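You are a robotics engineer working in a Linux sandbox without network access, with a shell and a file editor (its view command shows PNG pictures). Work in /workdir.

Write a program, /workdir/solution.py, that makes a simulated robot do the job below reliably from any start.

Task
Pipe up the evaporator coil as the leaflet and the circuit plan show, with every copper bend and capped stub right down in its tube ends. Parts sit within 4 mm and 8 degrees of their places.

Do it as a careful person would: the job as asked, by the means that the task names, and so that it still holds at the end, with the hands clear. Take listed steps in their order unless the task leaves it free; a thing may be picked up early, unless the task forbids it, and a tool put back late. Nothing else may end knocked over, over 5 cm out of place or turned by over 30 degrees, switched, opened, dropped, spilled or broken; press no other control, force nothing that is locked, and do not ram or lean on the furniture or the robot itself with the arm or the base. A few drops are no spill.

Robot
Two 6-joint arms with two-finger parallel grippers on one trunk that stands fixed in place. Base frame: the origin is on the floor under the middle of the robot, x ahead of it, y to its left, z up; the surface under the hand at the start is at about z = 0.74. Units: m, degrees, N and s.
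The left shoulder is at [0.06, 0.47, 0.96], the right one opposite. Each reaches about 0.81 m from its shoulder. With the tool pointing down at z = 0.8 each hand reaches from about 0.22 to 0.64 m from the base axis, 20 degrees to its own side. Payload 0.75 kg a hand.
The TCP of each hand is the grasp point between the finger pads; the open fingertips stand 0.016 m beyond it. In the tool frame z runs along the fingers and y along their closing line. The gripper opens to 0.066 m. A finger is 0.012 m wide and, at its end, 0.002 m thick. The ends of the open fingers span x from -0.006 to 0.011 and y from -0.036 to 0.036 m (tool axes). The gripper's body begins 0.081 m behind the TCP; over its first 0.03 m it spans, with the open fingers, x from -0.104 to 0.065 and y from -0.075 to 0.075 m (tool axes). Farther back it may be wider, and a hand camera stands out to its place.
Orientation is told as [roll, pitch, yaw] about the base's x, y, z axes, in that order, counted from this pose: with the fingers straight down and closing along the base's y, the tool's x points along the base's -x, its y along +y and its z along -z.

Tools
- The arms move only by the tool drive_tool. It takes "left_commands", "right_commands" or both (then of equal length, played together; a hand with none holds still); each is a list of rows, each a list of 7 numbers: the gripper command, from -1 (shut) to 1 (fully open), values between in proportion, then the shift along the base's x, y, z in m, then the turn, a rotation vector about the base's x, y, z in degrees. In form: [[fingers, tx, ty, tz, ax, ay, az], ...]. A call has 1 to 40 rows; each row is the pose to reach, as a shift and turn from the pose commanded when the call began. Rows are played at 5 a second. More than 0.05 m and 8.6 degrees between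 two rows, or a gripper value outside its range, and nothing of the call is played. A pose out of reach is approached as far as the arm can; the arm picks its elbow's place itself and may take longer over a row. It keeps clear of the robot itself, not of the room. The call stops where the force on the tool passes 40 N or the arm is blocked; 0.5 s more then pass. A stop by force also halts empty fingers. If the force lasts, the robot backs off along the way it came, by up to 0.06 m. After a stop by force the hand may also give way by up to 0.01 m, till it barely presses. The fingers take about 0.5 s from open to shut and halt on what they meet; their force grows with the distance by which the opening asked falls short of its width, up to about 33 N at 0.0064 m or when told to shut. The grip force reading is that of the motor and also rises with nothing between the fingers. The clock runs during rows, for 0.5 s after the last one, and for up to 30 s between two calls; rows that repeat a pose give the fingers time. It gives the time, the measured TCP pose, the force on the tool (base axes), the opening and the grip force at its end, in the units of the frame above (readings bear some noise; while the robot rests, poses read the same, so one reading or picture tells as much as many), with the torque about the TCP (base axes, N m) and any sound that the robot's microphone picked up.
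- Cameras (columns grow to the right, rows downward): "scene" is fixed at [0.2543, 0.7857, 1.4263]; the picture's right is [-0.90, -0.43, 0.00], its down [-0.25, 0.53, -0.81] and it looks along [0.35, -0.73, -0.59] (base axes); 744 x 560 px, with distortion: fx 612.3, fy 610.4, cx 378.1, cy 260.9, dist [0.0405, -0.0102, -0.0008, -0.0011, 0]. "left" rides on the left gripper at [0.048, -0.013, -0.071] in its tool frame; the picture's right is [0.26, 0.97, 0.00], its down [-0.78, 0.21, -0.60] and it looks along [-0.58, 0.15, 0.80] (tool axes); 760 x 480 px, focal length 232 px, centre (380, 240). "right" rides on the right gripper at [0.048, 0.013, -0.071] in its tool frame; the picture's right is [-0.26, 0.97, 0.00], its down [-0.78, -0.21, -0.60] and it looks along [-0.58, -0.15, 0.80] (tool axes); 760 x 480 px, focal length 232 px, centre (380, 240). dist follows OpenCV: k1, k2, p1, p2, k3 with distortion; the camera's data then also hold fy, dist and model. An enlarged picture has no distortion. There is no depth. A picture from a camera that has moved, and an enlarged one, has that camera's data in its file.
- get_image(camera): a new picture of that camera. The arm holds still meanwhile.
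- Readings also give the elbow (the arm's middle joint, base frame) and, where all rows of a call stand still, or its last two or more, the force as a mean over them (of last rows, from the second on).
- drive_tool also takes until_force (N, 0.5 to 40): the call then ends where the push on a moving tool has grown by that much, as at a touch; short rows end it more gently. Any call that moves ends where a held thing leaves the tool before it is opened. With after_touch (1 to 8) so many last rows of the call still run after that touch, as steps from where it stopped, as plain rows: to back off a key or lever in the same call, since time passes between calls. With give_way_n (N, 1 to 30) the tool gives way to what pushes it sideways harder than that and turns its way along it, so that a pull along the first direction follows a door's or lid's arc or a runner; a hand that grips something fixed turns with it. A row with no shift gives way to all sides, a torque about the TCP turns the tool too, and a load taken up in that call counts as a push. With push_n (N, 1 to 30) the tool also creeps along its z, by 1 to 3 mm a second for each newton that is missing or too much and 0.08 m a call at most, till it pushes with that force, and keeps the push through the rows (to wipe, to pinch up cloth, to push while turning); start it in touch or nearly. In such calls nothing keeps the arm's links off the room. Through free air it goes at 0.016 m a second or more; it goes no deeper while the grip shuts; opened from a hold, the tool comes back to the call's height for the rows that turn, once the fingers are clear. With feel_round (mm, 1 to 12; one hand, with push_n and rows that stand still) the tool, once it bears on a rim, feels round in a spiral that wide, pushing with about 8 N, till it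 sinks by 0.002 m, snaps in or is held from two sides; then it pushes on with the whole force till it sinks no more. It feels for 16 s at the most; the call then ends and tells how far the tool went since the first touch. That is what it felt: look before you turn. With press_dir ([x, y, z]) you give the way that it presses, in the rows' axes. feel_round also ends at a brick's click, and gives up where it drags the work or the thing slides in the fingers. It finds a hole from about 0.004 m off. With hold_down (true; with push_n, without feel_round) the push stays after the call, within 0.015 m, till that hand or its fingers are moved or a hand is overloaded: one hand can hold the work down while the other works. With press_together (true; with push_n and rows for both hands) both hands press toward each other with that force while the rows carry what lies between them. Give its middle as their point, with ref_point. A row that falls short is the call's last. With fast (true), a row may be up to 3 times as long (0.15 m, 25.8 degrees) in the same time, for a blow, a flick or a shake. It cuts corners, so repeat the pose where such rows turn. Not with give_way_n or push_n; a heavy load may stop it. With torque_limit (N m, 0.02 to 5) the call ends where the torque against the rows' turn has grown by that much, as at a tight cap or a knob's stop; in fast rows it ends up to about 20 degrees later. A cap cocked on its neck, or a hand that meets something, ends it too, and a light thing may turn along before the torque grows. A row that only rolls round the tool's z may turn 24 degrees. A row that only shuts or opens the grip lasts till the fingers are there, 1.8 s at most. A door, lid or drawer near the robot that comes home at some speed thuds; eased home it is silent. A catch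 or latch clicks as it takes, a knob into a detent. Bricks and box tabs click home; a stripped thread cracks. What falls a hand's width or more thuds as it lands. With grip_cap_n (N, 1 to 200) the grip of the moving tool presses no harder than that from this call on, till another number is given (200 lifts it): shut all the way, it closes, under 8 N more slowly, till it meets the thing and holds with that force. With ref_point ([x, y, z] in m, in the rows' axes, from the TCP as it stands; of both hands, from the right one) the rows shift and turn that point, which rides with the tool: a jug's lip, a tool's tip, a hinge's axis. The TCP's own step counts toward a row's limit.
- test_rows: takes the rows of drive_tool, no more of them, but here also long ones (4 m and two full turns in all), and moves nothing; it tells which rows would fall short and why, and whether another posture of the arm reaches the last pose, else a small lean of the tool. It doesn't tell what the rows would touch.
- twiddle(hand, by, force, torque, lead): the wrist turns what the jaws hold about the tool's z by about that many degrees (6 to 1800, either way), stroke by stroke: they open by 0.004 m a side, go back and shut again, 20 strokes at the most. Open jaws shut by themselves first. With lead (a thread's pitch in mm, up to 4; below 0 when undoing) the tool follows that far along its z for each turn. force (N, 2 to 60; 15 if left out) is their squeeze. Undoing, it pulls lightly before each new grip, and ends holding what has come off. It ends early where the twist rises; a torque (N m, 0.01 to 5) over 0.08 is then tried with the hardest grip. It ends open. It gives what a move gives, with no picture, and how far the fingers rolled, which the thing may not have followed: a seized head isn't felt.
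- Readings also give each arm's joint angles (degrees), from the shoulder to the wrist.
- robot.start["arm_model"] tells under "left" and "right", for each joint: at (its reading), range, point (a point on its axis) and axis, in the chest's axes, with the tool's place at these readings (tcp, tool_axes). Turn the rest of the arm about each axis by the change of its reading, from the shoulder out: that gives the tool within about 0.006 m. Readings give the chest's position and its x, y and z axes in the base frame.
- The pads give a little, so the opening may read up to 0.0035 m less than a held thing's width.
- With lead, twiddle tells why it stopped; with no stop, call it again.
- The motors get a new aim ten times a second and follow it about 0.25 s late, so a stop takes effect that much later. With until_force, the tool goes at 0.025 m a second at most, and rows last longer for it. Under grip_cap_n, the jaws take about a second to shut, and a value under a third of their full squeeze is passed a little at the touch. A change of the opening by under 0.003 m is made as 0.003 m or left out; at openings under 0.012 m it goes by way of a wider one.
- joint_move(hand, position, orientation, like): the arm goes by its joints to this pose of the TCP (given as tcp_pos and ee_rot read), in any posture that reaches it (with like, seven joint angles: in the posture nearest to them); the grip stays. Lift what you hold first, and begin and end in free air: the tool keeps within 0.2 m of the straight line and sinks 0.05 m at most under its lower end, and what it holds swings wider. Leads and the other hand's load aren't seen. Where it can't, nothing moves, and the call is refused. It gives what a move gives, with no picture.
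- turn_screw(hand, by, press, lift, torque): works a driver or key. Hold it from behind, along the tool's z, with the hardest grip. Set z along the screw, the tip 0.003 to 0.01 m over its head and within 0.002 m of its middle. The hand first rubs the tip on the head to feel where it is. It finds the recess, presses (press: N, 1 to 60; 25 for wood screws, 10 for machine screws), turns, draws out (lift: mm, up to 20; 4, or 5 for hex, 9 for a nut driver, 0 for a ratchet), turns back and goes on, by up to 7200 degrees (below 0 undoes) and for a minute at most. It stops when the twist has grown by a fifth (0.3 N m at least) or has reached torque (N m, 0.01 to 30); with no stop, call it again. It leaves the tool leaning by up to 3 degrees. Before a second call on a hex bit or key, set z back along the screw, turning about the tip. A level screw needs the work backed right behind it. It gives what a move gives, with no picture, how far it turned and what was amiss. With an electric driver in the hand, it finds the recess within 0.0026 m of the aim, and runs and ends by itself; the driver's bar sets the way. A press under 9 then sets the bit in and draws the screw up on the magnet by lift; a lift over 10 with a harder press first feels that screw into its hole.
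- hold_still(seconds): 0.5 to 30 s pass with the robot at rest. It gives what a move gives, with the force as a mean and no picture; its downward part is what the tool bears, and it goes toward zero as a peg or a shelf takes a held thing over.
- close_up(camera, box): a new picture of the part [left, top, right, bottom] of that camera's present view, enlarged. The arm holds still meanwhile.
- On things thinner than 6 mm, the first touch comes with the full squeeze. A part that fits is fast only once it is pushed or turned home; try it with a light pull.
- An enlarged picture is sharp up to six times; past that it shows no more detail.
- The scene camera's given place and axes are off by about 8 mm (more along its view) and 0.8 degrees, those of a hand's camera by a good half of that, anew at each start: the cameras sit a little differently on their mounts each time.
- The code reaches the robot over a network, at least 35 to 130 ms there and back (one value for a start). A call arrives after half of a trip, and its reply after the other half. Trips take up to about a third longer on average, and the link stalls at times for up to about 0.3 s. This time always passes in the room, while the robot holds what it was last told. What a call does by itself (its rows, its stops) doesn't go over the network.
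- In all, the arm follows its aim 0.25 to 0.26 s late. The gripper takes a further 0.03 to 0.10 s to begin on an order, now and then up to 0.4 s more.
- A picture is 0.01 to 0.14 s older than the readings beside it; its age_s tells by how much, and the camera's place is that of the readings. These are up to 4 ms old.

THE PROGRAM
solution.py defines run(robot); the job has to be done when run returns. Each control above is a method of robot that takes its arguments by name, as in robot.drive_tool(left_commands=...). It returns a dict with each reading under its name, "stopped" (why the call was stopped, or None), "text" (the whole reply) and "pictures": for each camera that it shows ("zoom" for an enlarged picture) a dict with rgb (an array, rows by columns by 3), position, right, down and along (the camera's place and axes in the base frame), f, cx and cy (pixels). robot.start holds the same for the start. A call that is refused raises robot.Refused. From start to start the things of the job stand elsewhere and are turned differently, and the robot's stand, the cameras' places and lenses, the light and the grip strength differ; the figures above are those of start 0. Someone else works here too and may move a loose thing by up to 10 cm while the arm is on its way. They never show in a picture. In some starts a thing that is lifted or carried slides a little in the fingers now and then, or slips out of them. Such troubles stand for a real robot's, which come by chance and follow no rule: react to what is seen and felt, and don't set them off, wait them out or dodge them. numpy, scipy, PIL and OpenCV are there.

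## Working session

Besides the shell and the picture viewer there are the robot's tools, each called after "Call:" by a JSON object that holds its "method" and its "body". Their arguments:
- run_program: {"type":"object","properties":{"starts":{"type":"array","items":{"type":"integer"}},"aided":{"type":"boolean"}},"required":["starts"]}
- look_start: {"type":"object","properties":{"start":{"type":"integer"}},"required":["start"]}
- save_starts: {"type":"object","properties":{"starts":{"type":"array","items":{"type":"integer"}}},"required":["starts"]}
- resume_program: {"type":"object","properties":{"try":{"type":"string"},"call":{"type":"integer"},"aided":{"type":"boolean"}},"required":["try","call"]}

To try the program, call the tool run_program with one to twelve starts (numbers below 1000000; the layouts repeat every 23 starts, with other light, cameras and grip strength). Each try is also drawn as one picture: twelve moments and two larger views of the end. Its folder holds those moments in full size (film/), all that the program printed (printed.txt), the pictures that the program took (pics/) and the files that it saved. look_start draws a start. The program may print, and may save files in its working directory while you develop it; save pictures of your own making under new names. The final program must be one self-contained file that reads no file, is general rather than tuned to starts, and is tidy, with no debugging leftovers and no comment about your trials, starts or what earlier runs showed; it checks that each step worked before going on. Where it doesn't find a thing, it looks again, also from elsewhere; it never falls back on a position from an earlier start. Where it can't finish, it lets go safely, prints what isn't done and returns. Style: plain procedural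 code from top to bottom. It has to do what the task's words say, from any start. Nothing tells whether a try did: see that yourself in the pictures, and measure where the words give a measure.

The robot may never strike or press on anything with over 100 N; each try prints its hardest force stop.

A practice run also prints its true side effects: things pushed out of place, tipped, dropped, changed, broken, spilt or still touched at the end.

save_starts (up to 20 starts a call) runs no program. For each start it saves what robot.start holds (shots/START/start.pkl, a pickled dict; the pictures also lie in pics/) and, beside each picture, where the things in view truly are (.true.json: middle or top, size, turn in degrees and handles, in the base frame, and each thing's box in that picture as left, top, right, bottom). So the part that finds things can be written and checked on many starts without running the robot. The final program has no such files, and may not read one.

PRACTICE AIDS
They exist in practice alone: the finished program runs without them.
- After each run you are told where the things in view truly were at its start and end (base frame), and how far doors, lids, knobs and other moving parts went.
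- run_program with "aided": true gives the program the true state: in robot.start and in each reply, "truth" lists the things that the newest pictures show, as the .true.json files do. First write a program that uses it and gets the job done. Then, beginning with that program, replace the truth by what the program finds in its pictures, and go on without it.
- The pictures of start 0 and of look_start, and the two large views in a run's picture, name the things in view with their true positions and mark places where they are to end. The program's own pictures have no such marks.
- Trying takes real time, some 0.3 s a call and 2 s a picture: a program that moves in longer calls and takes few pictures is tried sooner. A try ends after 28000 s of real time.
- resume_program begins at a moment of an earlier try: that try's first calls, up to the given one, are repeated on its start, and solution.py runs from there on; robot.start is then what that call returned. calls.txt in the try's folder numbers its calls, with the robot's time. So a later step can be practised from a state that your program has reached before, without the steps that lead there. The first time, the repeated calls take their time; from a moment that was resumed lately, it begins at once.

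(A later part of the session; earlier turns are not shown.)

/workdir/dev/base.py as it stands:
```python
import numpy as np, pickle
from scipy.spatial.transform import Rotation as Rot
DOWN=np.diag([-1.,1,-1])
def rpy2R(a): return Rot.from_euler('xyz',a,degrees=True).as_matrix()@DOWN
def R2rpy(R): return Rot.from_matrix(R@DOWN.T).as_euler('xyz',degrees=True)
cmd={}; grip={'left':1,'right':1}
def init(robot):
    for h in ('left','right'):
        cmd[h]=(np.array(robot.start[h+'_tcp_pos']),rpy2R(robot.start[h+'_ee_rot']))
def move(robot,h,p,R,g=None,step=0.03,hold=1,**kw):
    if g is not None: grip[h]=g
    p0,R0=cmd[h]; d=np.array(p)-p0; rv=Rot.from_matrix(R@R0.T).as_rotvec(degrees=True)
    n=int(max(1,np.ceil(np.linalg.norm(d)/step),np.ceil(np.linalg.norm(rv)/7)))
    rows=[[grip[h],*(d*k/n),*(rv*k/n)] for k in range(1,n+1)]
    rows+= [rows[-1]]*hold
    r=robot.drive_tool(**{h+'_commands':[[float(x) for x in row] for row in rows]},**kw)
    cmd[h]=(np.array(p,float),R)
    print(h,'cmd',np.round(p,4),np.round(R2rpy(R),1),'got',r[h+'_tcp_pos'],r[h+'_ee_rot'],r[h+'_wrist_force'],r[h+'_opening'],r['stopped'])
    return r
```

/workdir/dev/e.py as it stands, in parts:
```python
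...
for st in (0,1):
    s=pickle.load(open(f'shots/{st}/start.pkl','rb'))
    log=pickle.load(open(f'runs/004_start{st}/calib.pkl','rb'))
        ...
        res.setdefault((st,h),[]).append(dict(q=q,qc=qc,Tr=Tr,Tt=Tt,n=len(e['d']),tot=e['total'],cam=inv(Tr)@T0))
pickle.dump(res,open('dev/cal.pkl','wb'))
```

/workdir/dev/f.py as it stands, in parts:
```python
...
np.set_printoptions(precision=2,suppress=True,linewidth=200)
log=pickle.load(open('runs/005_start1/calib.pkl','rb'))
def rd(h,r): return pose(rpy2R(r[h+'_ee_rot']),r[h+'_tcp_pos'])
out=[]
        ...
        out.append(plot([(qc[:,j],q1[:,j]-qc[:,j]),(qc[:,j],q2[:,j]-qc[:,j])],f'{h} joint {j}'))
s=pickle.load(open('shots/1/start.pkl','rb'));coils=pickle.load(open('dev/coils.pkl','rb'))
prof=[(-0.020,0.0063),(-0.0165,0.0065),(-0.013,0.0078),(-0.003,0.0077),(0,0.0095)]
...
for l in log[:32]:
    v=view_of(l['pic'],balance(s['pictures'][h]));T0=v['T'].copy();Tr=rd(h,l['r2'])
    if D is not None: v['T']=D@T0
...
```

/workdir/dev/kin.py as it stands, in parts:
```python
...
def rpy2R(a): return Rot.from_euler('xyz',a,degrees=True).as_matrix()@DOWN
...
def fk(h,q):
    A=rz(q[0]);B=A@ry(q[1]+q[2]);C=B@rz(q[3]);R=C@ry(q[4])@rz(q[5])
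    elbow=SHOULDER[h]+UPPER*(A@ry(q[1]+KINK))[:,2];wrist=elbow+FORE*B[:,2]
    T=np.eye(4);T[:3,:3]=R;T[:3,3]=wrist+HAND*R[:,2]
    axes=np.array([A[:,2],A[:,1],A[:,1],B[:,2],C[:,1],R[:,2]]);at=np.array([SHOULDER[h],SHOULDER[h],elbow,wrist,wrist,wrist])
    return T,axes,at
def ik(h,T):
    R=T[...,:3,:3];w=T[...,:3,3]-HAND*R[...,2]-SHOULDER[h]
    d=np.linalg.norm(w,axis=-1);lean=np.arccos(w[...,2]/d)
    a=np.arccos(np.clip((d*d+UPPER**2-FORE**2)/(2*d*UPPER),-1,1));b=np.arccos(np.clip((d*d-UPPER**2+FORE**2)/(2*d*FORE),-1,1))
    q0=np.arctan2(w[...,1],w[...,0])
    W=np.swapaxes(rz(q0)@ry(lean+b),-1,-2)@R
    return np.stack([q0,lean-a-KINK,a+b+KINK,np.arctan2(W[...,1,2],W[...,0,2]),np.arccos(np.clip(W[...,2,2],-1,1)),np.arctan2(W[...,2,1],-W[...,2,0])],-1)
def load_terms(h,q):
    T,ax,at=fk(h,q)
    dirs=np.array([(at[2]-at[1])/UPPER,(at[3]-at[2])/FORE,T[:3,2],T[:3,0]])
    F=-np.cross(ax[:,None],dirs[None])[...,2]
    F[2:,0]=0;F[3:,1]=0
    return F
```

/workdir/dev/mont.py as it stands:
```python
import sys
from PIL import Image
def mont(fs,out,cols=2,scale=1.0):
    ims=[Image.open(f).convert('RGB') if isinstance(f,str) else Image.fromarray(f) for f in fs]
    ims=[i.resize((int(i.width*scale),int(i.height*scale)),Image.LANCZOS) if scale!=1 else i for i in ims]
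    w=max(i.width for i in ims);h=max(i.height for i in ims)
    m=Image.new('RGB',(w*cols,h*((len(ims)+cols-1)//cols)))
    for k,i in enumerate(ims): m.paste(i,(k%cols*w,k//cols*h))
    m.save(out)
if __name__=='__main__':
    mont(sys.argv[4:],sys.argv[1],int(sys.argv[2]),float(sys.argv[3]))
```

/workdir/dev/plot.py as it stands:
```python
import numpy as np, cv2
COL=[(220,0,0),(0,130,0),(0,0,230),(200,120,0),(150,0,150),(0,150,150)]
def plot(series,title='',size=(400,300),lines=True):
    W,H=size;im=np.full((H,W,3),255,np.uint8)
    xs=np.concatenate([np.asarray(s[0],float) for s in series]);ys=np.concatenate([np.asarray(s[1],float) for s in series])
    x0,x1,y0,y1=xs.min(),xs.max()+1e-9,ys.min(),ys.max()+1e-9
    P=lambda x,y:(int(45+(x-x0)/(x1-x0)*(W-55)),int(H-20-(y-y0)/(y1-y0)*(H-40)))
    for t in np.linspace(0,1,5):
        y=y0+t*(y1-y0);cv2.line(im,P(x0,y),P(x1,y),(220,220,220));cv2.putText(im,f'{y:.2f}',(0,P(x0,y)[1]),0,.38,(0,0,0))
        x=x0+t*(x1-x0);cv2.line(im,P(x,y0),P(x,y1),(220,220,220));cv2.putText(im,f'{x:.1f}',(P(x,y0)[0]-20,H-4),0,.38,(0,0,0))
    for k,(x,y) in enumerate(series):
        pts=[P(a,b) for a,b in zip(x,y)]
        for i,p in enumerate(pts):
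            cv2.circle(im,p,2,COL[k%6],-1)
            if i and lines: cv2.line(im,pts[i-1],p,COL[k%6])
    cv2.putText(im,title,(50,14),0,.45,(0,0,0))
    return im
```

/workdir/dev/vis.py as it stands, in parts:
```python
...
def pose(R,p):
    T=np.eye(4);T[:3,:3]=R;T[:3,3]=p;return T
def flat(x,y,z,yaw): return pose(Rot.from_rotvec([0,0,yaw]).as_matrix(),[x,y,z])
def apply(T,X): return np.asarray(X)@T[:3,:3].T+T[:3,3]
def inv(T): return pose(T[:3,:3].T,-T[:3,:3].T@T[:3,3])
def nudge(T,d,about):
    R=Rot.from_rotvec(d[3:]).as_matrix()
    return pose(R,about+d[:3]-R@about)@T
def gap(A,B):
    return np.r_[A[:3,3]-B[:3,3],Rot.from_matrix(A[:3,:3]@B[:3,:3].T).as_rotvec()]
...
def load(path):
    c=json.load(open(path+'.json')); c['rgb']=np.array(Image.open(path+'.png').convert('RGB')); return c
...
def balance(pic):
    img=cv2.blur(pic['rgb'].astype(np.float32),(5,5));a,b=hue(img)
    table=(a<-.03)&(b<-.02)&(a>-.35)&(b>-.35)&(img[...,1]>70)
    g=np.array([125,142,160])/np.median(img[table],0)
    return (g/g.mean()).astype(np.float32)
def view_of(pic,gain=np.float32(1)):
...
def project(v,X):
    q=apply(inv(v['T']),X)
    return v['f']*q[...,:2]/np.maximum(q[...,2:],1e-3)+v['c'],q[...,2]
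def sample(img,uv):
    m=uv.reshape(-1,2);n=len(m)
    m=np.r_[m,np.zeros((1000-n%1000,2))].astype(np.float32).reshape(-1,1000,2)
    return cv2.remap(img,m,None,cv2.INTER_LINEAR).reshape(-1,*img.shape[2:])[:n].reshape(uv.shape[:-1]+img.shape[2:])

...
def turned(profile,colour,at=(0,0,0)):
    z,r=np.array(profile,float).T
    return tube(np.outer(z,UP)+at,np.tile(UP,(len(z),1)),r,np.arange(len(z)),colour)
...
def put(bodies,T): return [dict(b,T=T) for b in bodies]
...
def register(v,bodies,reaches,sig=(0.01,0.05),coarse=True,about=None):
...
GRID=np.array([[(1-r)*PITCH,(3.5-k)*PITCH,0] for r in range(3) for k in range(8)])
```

View /workdir/pics/a.png

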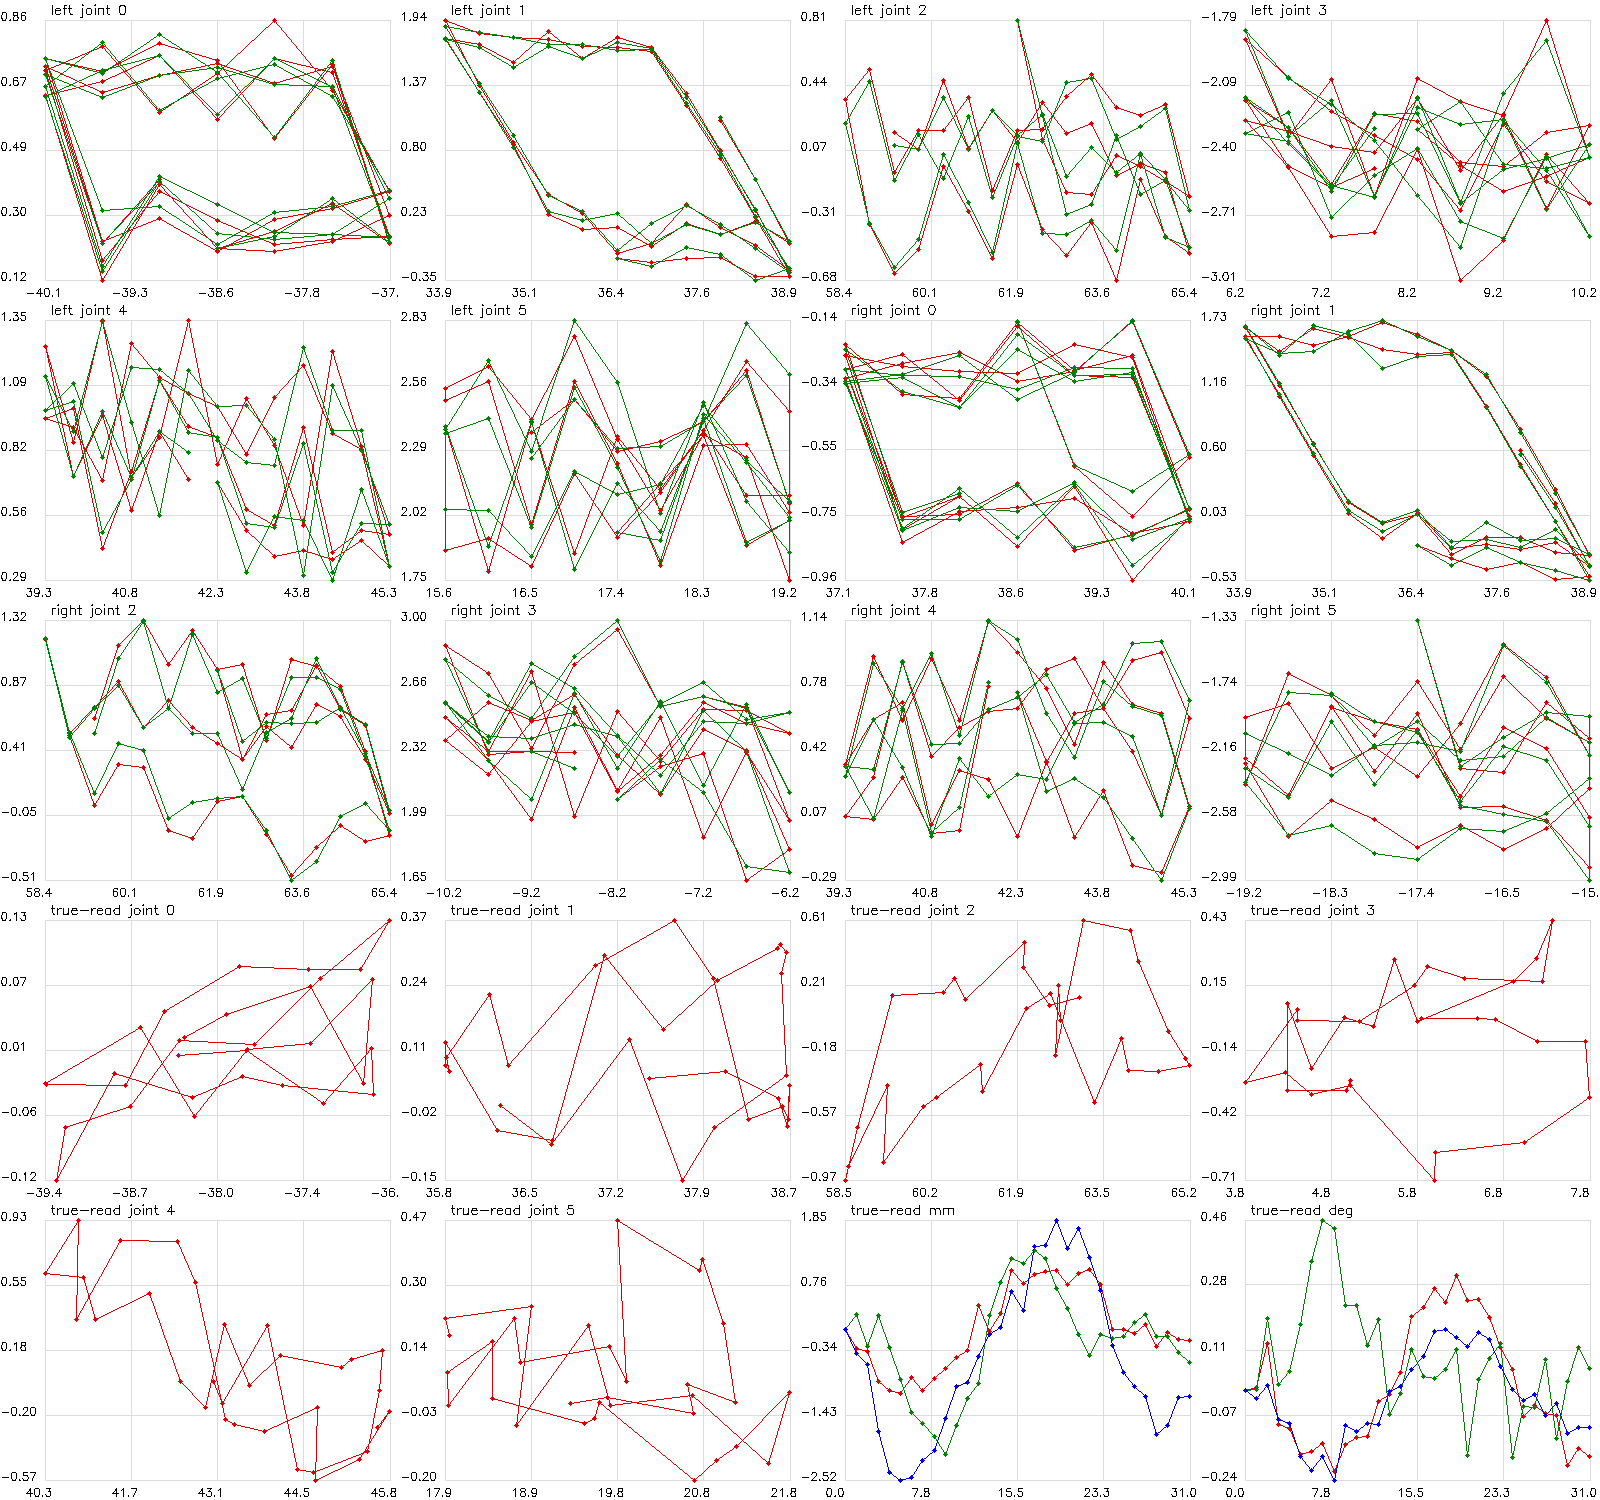

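```bash
cd /workdir; cat > dev/g.py <<'E'
import sys,time,pickle; sys.path.insert(0,'dev')
from vis import *
from kin import *
from plot import plot
from mont import mont
from scipy.optimize import least_squares
np.set_printoptions(precision=2,suppress=True,linewidth=200)
def rd(h,r): return pose(rpy2R(r[h+'_ee_rot']),r[h+'_tcp_pos'])
coils=pickle.load(open('dev/coils.pkl','rb'))
prof=[(-0.020,0.0063),(-0.0165,0.0065),(-0.013,0.0078),(-0.003,0.0077),(0,0.0095)]
data={}
for st,run in ((0,'004_start0'),(1,'004_start1'),(1,'005_start1')):
    s=pickle.load(open(f'shots/{st}/start.pkl','rb'))
    C=flat(coils[st][0]-[.02,0][st],coils[st][1]+[.0,0][st],0.866,coils[st][2]);bodies=put([turned(prof,'copper',g) for g in GRID],C)
    for l in pickle.load(open(f'runs/{run}/calib.pkl','rb')):
        if l['pic'] is None: continue
        h=l['h']
        v=view_of(l['pic'],balance(s['pictures'][h]));T0=v['T'].copy();Tr=rd(h,l.get('r2',l['r']))
        e=register(v,bodies,[.003,.002,.001,.001],(0.012,0.04))
        data.setdefault((st,h),[]).append(dict(Tr=Tr,T0=T0,T=v['T'],qc=ik(h,pose(l['cmd'][1],l['cmd'][0])),n=len(e['d'])))
pickle.dump(data,open('dev/cal.pkl','wb'))
E
python3 dev/g.py
cat > dev/h.py <<'E'
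import sys,time,pickle; sys.path.insert(0,'dev')
from vis import *
from kin import *
from plot import plot
from mont import mont
from scipy.optimize import least_squares
np.set_printoptions(precision=2,suppress=True,linewidth=200)
data=pickle.load(open('dev/cal.pkl','rb'))
K=np.array([1e3]*3+[57.3]*3)
out=[]
for (st,h),D in data.items():
    for d in D:
        d['q']=ik(h,d['Tr']);d['F']=load_terms(h,d['q']);d['cam']=inv(d['Tr'])@d['T0']
    def pred(p,d):
        tau=d['F']@np.array([5,3.3,1.0,-0.05])
        q=d['q']+p[12:18]+p[18:24]*tau
        T=nudge(fk(h,q)[0],p[:6],np.array([.55,0,.9]))
        return T@d['cam']@nudge(np.eye(4),p[6:12],np.zeros(3))
    sig=np.r_[[.03]*3,.01,.01,.03,[.005]*3,[.01]*3,[.02]*6,[.01]*6]
    def res(p): return np.r_[np.concatenate([gap(d['T'],pred(p,d))/np.repeat([.0005,.003],3) for d in D]),p/sig]
    r=least_squares(res,np.zeros(24),loss='soft_l1',x_scale=sig)
    p=r.x
    print(st,h,'base',p[:6]*K,'cam',p[6:12]*K,'off',p[12:18]*57.3,'flex',p[18:]*57.3)
    E=np.array([gap(d['T'],pred(p,d))*K for d in D]);print('  res',np.median(np.abs(E),0)*1.5)
    out.append(plot([(np.arange(len(E)),E[:,j].clip(-5,5)) for j in range(3)],f'{st}{h} mm'))
    out.append(plot([(np.arange(len(E)),E[:,3+j].clip(-5,5)) for j in range(3)],'deg'))
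mont(out,'pics/a.png',4)
E
python3 dev/h.py
```

```text
0 left base [  8.24 -29.33   6.69  -0.03  -0.1    0.47] cam [ 8.07 -4.36 -2.97 -0.12 -0.27 -0.08] off [ 0.03 -1.85 -1.16 -0.01  1.92  0.55] flex [ 0.    0.11  0.54 -0.11 -1.06  0.14]
  res [0.34 0.66 1.1  0.11 0.18 0.04]
0 right base [12.69 15.25  8.79 -0.08  0.02  0.16] cam [ 2.99  1.45 -1.42 -0.03  0.61  0.13] off [ 0.1  -1.31 -0.72  0.92  1.14 -0.63] flex [ 0.    0.08  0.39 -0.31 -0.28 -0.03]
  res [0.62 1.39 0.92 0.12 0.16 0.05]
1 left base [  6.02 -18.58  11.23  -0.01  -0.13  -0.25] cam [-0.1   1.08  6.03 -0.39 -0.29  0.1 ] off [-0.24 -0.65  1.59  0.82  0.41  1.74] flex [-0.    0.05 -0.27  0.12 -0.37 -0.03]
  res [0.51 0.49 1.41 0.13 0.2  0.04]
1 right base [ 7.77 35.41  4.96 -0.34 -0.15  0.42] cam [ 0.37  3.48  0.09 -0.11 -0.19  0.1 ] off [ 0.39 -1.46 -1.72 -3.53  2.83  1.22] flex [-0.    0.17  0.51 -0.28 -0.99 -0.01]
  res [0.69 1.61 0.83 0.12 0.24 0.04]
```

View /workdir/pics/a.png

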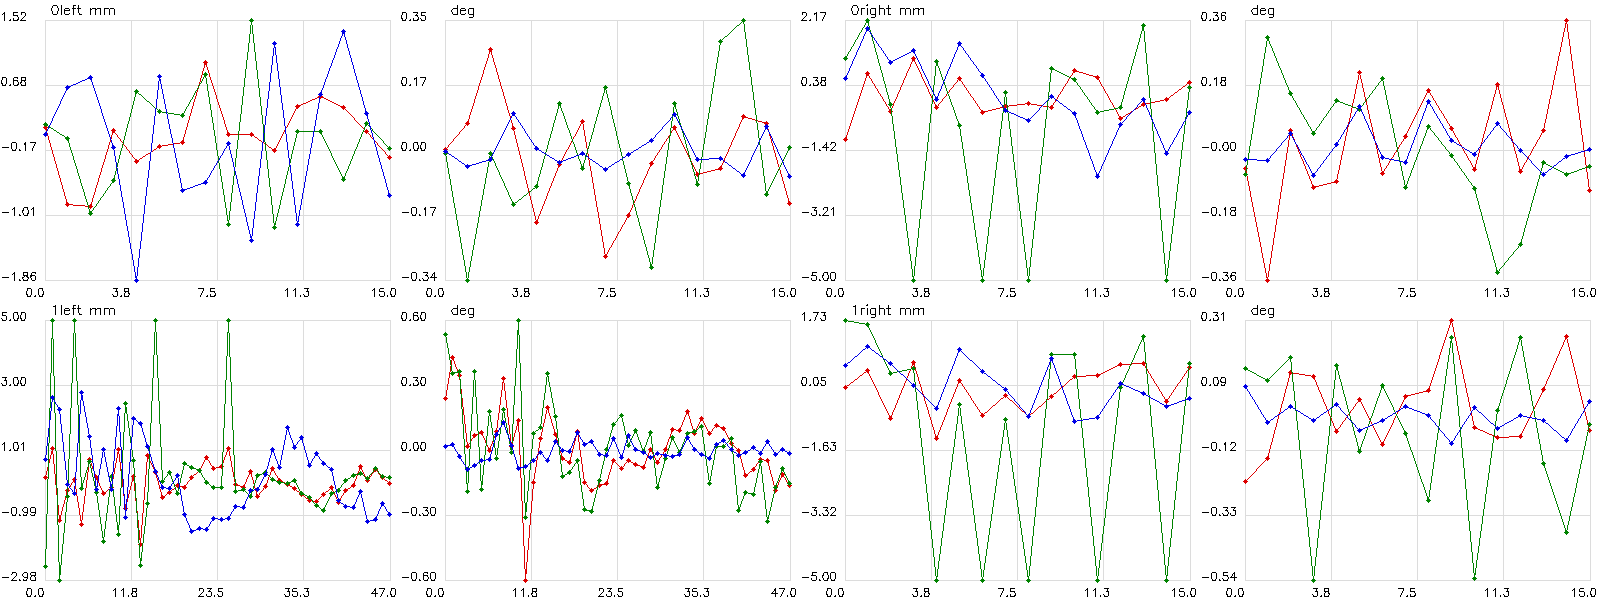

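```bash
cd /workdir; cat dev/base.py dev/kin.py > solution.py; cat >> solution.py <<'E'
def zoom(robot,cam,pic,X,size):
    q=np.array([pic['right'],pic['down'],pic['along']])@(np.array(X)-pic['position'])
    u=pic['f']*q[:2]/q[2]+[pic['cx'],pic['cy']];w=pic['f']*size/q[2]/2
    return robot.close_up(camera=cam,box=[int(u[0]-w*1.32),int(u[1]-w),int(u[0]+w*1.32),int(u[1]+w)])
def run(robot):
    init(robot); sc=robot.start['pictures']['scene']
    h='left'
    move(robot,'right',[0.3,-0.45,1.05],rpy2R([0,0,0]))
    for g in (1,0.2,-0.4,-1):
        move(robot,h,[0.30,0.28,0.95],rpy2R([0,0,0]),g=g,hold=4)
        robot.close_up(camera=h,box=[255,130,475,270])
    move(robot,h,[0.335,0.131,0.825],rpy2R([0,0,0]),g=1,hold=2)
    robot.get_image(camera=h)
    move(robot,h,[0.335,0.131,0.95],rpy2R([0,0,0]),g=1,hold=2)
    zoom(robot,'scene',sc,[0.324,0.131,0.771],0.12)
    zoom(robot,'scene',sc,[0.364,0.354,0.771],0.12)
    p=np.array([0.55,0.15,0.98]);d=p-sc['position'];d/=np.linalg.norm(d)
    z=np.array([0.75,0,-.66]);z-=d*(z@d);z/=np.linalg.norm(z)
    for R in (np.c_[np.cross(-d,z),-d,z],np.c_[d,np.cross(z,d),z]):
        r=move(robot,h,p,R,g=-0.4,hold=2)
        zoom(robot,'scene',sc,p-0.08*z,0.24)
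        pickle.dump({k:v for k,v in r.items() if k!='truth'},open('r%d.pkl'%(R[:,0]@d>.5),'wb'))
E
sed -i 's/^    print(h,.cmd.*$/    pass/' solution.py
```

```text
(no output)
```

Call:
{"method": "run_program", "body": {"starts": [0], "aided": true}}

```text
start 0: the program ran to its end; ended at 23 s after 18 calls; force stops 0; side effects: none; picture: runs/006_start0/film.png
truly, at the start (base frame, m): short return bend middle [0.483, 0.272, 0.776], turned -84.0 degrees; short return bend middle [0.533, 0.277, 0.776], turned -84.0 degrees; short return bend middle [0.583, 0.282, 0.776], turned -84.0 degrees; short return bend middle [0.633, 0.287, 0.776], turned -84.0 degrees; short return bend middle [0.682, 0.293, 0.776], turned -84.0 degrees; red inlet stub middle [0.364, 0.354, 0.771], turned 62.0 degrees; red inlet stub middle [0.324, 0.131, 0.771], turned -39.0 degrees; short return bend middle [0.462, -0.356, 0.776], turned -90.0 degrees; short return bend middle [0.512, -0.356, 0.776], turned -90.0 degrees; short return bend middle [0.562, -0.356, 0.776], turned -90.0 degrees; long crossover bend middle [0.612, -0.356, 0.782], turned -90.0 degrees; long crossover bend middle [0.662, -0.357, 0.782], turned -90.0 degrees; blue outlet stub middle [0.333, -0.183, 0.771], turned 46.0 degrees; blue outlet stub middle [0.481, -0.45, 0.771], turned -138.0 degrees; drilled bend block middle [0.558, 0.28, 0.75], turned -84.0 degrees
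truly, at the end (base frame, m): short return bend middle [0.483, 0.272, 0.776], turned -84.0 degrees; short return bend middle [0.533, 0.277, 0.776], turned -84.0 degrees; short return bend middle [0.583, 0.282, 0.776], turned -84.0 degrees; short return bend middle [0.633, 0.287, 0.776], turned -84.0 degrees; short return bend middle [0.682, 0.293, 0.776], turned -84.0 degrees; red inlet stub middle [0.364, 0.354, 0.771], turned 62.0 degrees; red inlet stub middle [0.324, 0.131, 0.771], turned -39.0 degrees; short return bend middle [0.462, -0.356, 0.776], turned -90.0 degrees; short return bend middle [0.512, -0.356, 0.776], turned -90.0 degrees; short return bend middle [0.562, -0.356, 0.776], turned -90.0 degrees; long crossover bend middle [0.612, -0.356, 0.782], turned -90.0 degrees; long crossover bend middle [0.662, -0.357, 0.782], turned -90.0 degrees; blue outlet stub middle [0.333, -0.183, 0.771], turned 46.0 degrees; blue outlet stub middle [0.481, -0.45, 0.771], turned -138.0 degrees; drilled bend block middle [0.558, 0.28, 0.75], turned -84.0 degrees; coil leaflet middle [0.87, 0.186, 0.983], turned -91.0 degrees
```

```bash
cd /workdir; ls runs/006_start0/pics/*.png; cd runs/006_start0/pics;  python3 /workdir/dev/mont.py /workdir/pics/a.png 3 0.75 $(ls *.png | grep -v 000_)
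```

```text
runs/006_start0/pics/000_left.png
runs/006_start0/pics/000_right.png
runs/006_start0/pics/000_scene.png
runs/006_start0/pics/004_zoom.png
runs/006_start0/pics/006_zoom.png
runs/006_start0/pics/008_zoom.png
runs/006_start0/pics/011_zoom.png
runs/006_start0/pics/013_left.png
runs/006_start0/pics/015_zoom.png
runs/006_start0/pics/016_zoom.png
runs/006_start0/pics/019_zoom.png
runs/006_start0/pics/021_zoom.png
```

View /workdir/pics/a.png

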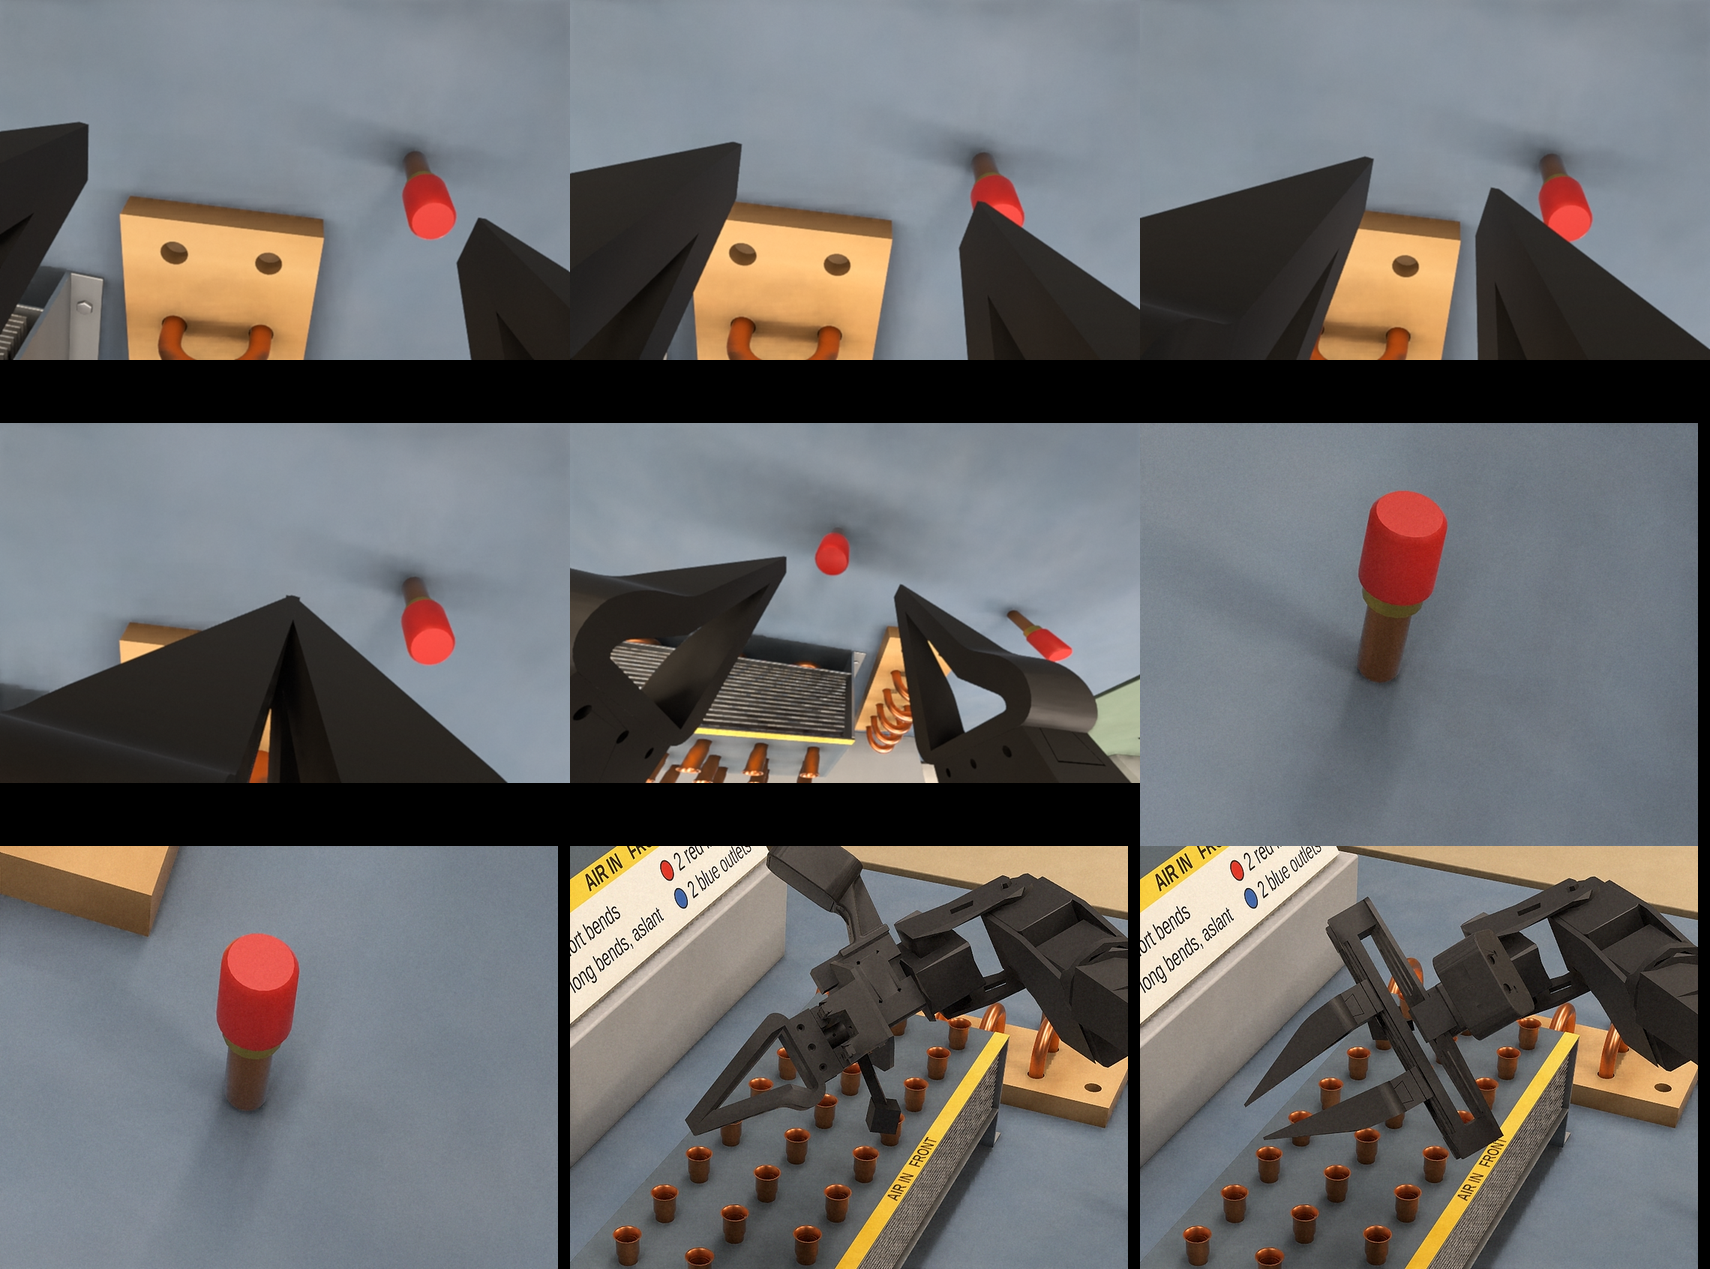

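```bash
cd /workdir; cat > dev/i.py <<'E'
import sys,time,pickle; sys.path.insert(0,'dev')
from vis import *
from kin import *
from mont import mont
out=[]
for f,rf,ax,tip in (('019_zoom','r0',0,((686-570+7)/.75,(1126-846)/.75)),('021_zoom','r1',1,((1254-1140)/.75,(1122-846)/.75))):
    v=view_of(load('runs/006_start0/pics/'+f));r=pickle.load(open(f'runs/006_start0/{rf}.pkl','rb'))
    T=pose(rpy2R(r['left_ee_rot']),r['left_tcp_pos'])
    v['c']=v['c']+tip-project(v,apply(T,[0.004,0,0.016]))[0]
    s=0.0003
    a,z=np.meshgrid(np.arange(-.12,.10,s),np.arange(-.22,.03,s))
    X=np.zeros(a.shape+(3,));X[...,ax]=a;X[...,2]=z
    im=(255*(sample(v['img'],project(v,apply(T,X))[0])/255)**.6).astype(np.uint8)
    for k in range(-22,11,2):
        u=int((k*.01+.12)/s);w=int((k*.01+.22)/s)
        cv2.line(im,(u,0),(u,2000),(0,255,255) if k else (255,0,0));cv2.line(im,(0,w),(2000,w),(0,255,255) if k else (255,0,0))
        cv2.putText(im,str(k*10),(u+2,12),0,.4,(255,0,0));cv2.putText(im,str(k*10),(2,w-2),0,.4,(255,0,0))
    out.append(im)
mont(out,'pics/a.png',2)
E
python3 dev/i.py
```

```text
(no output)
```

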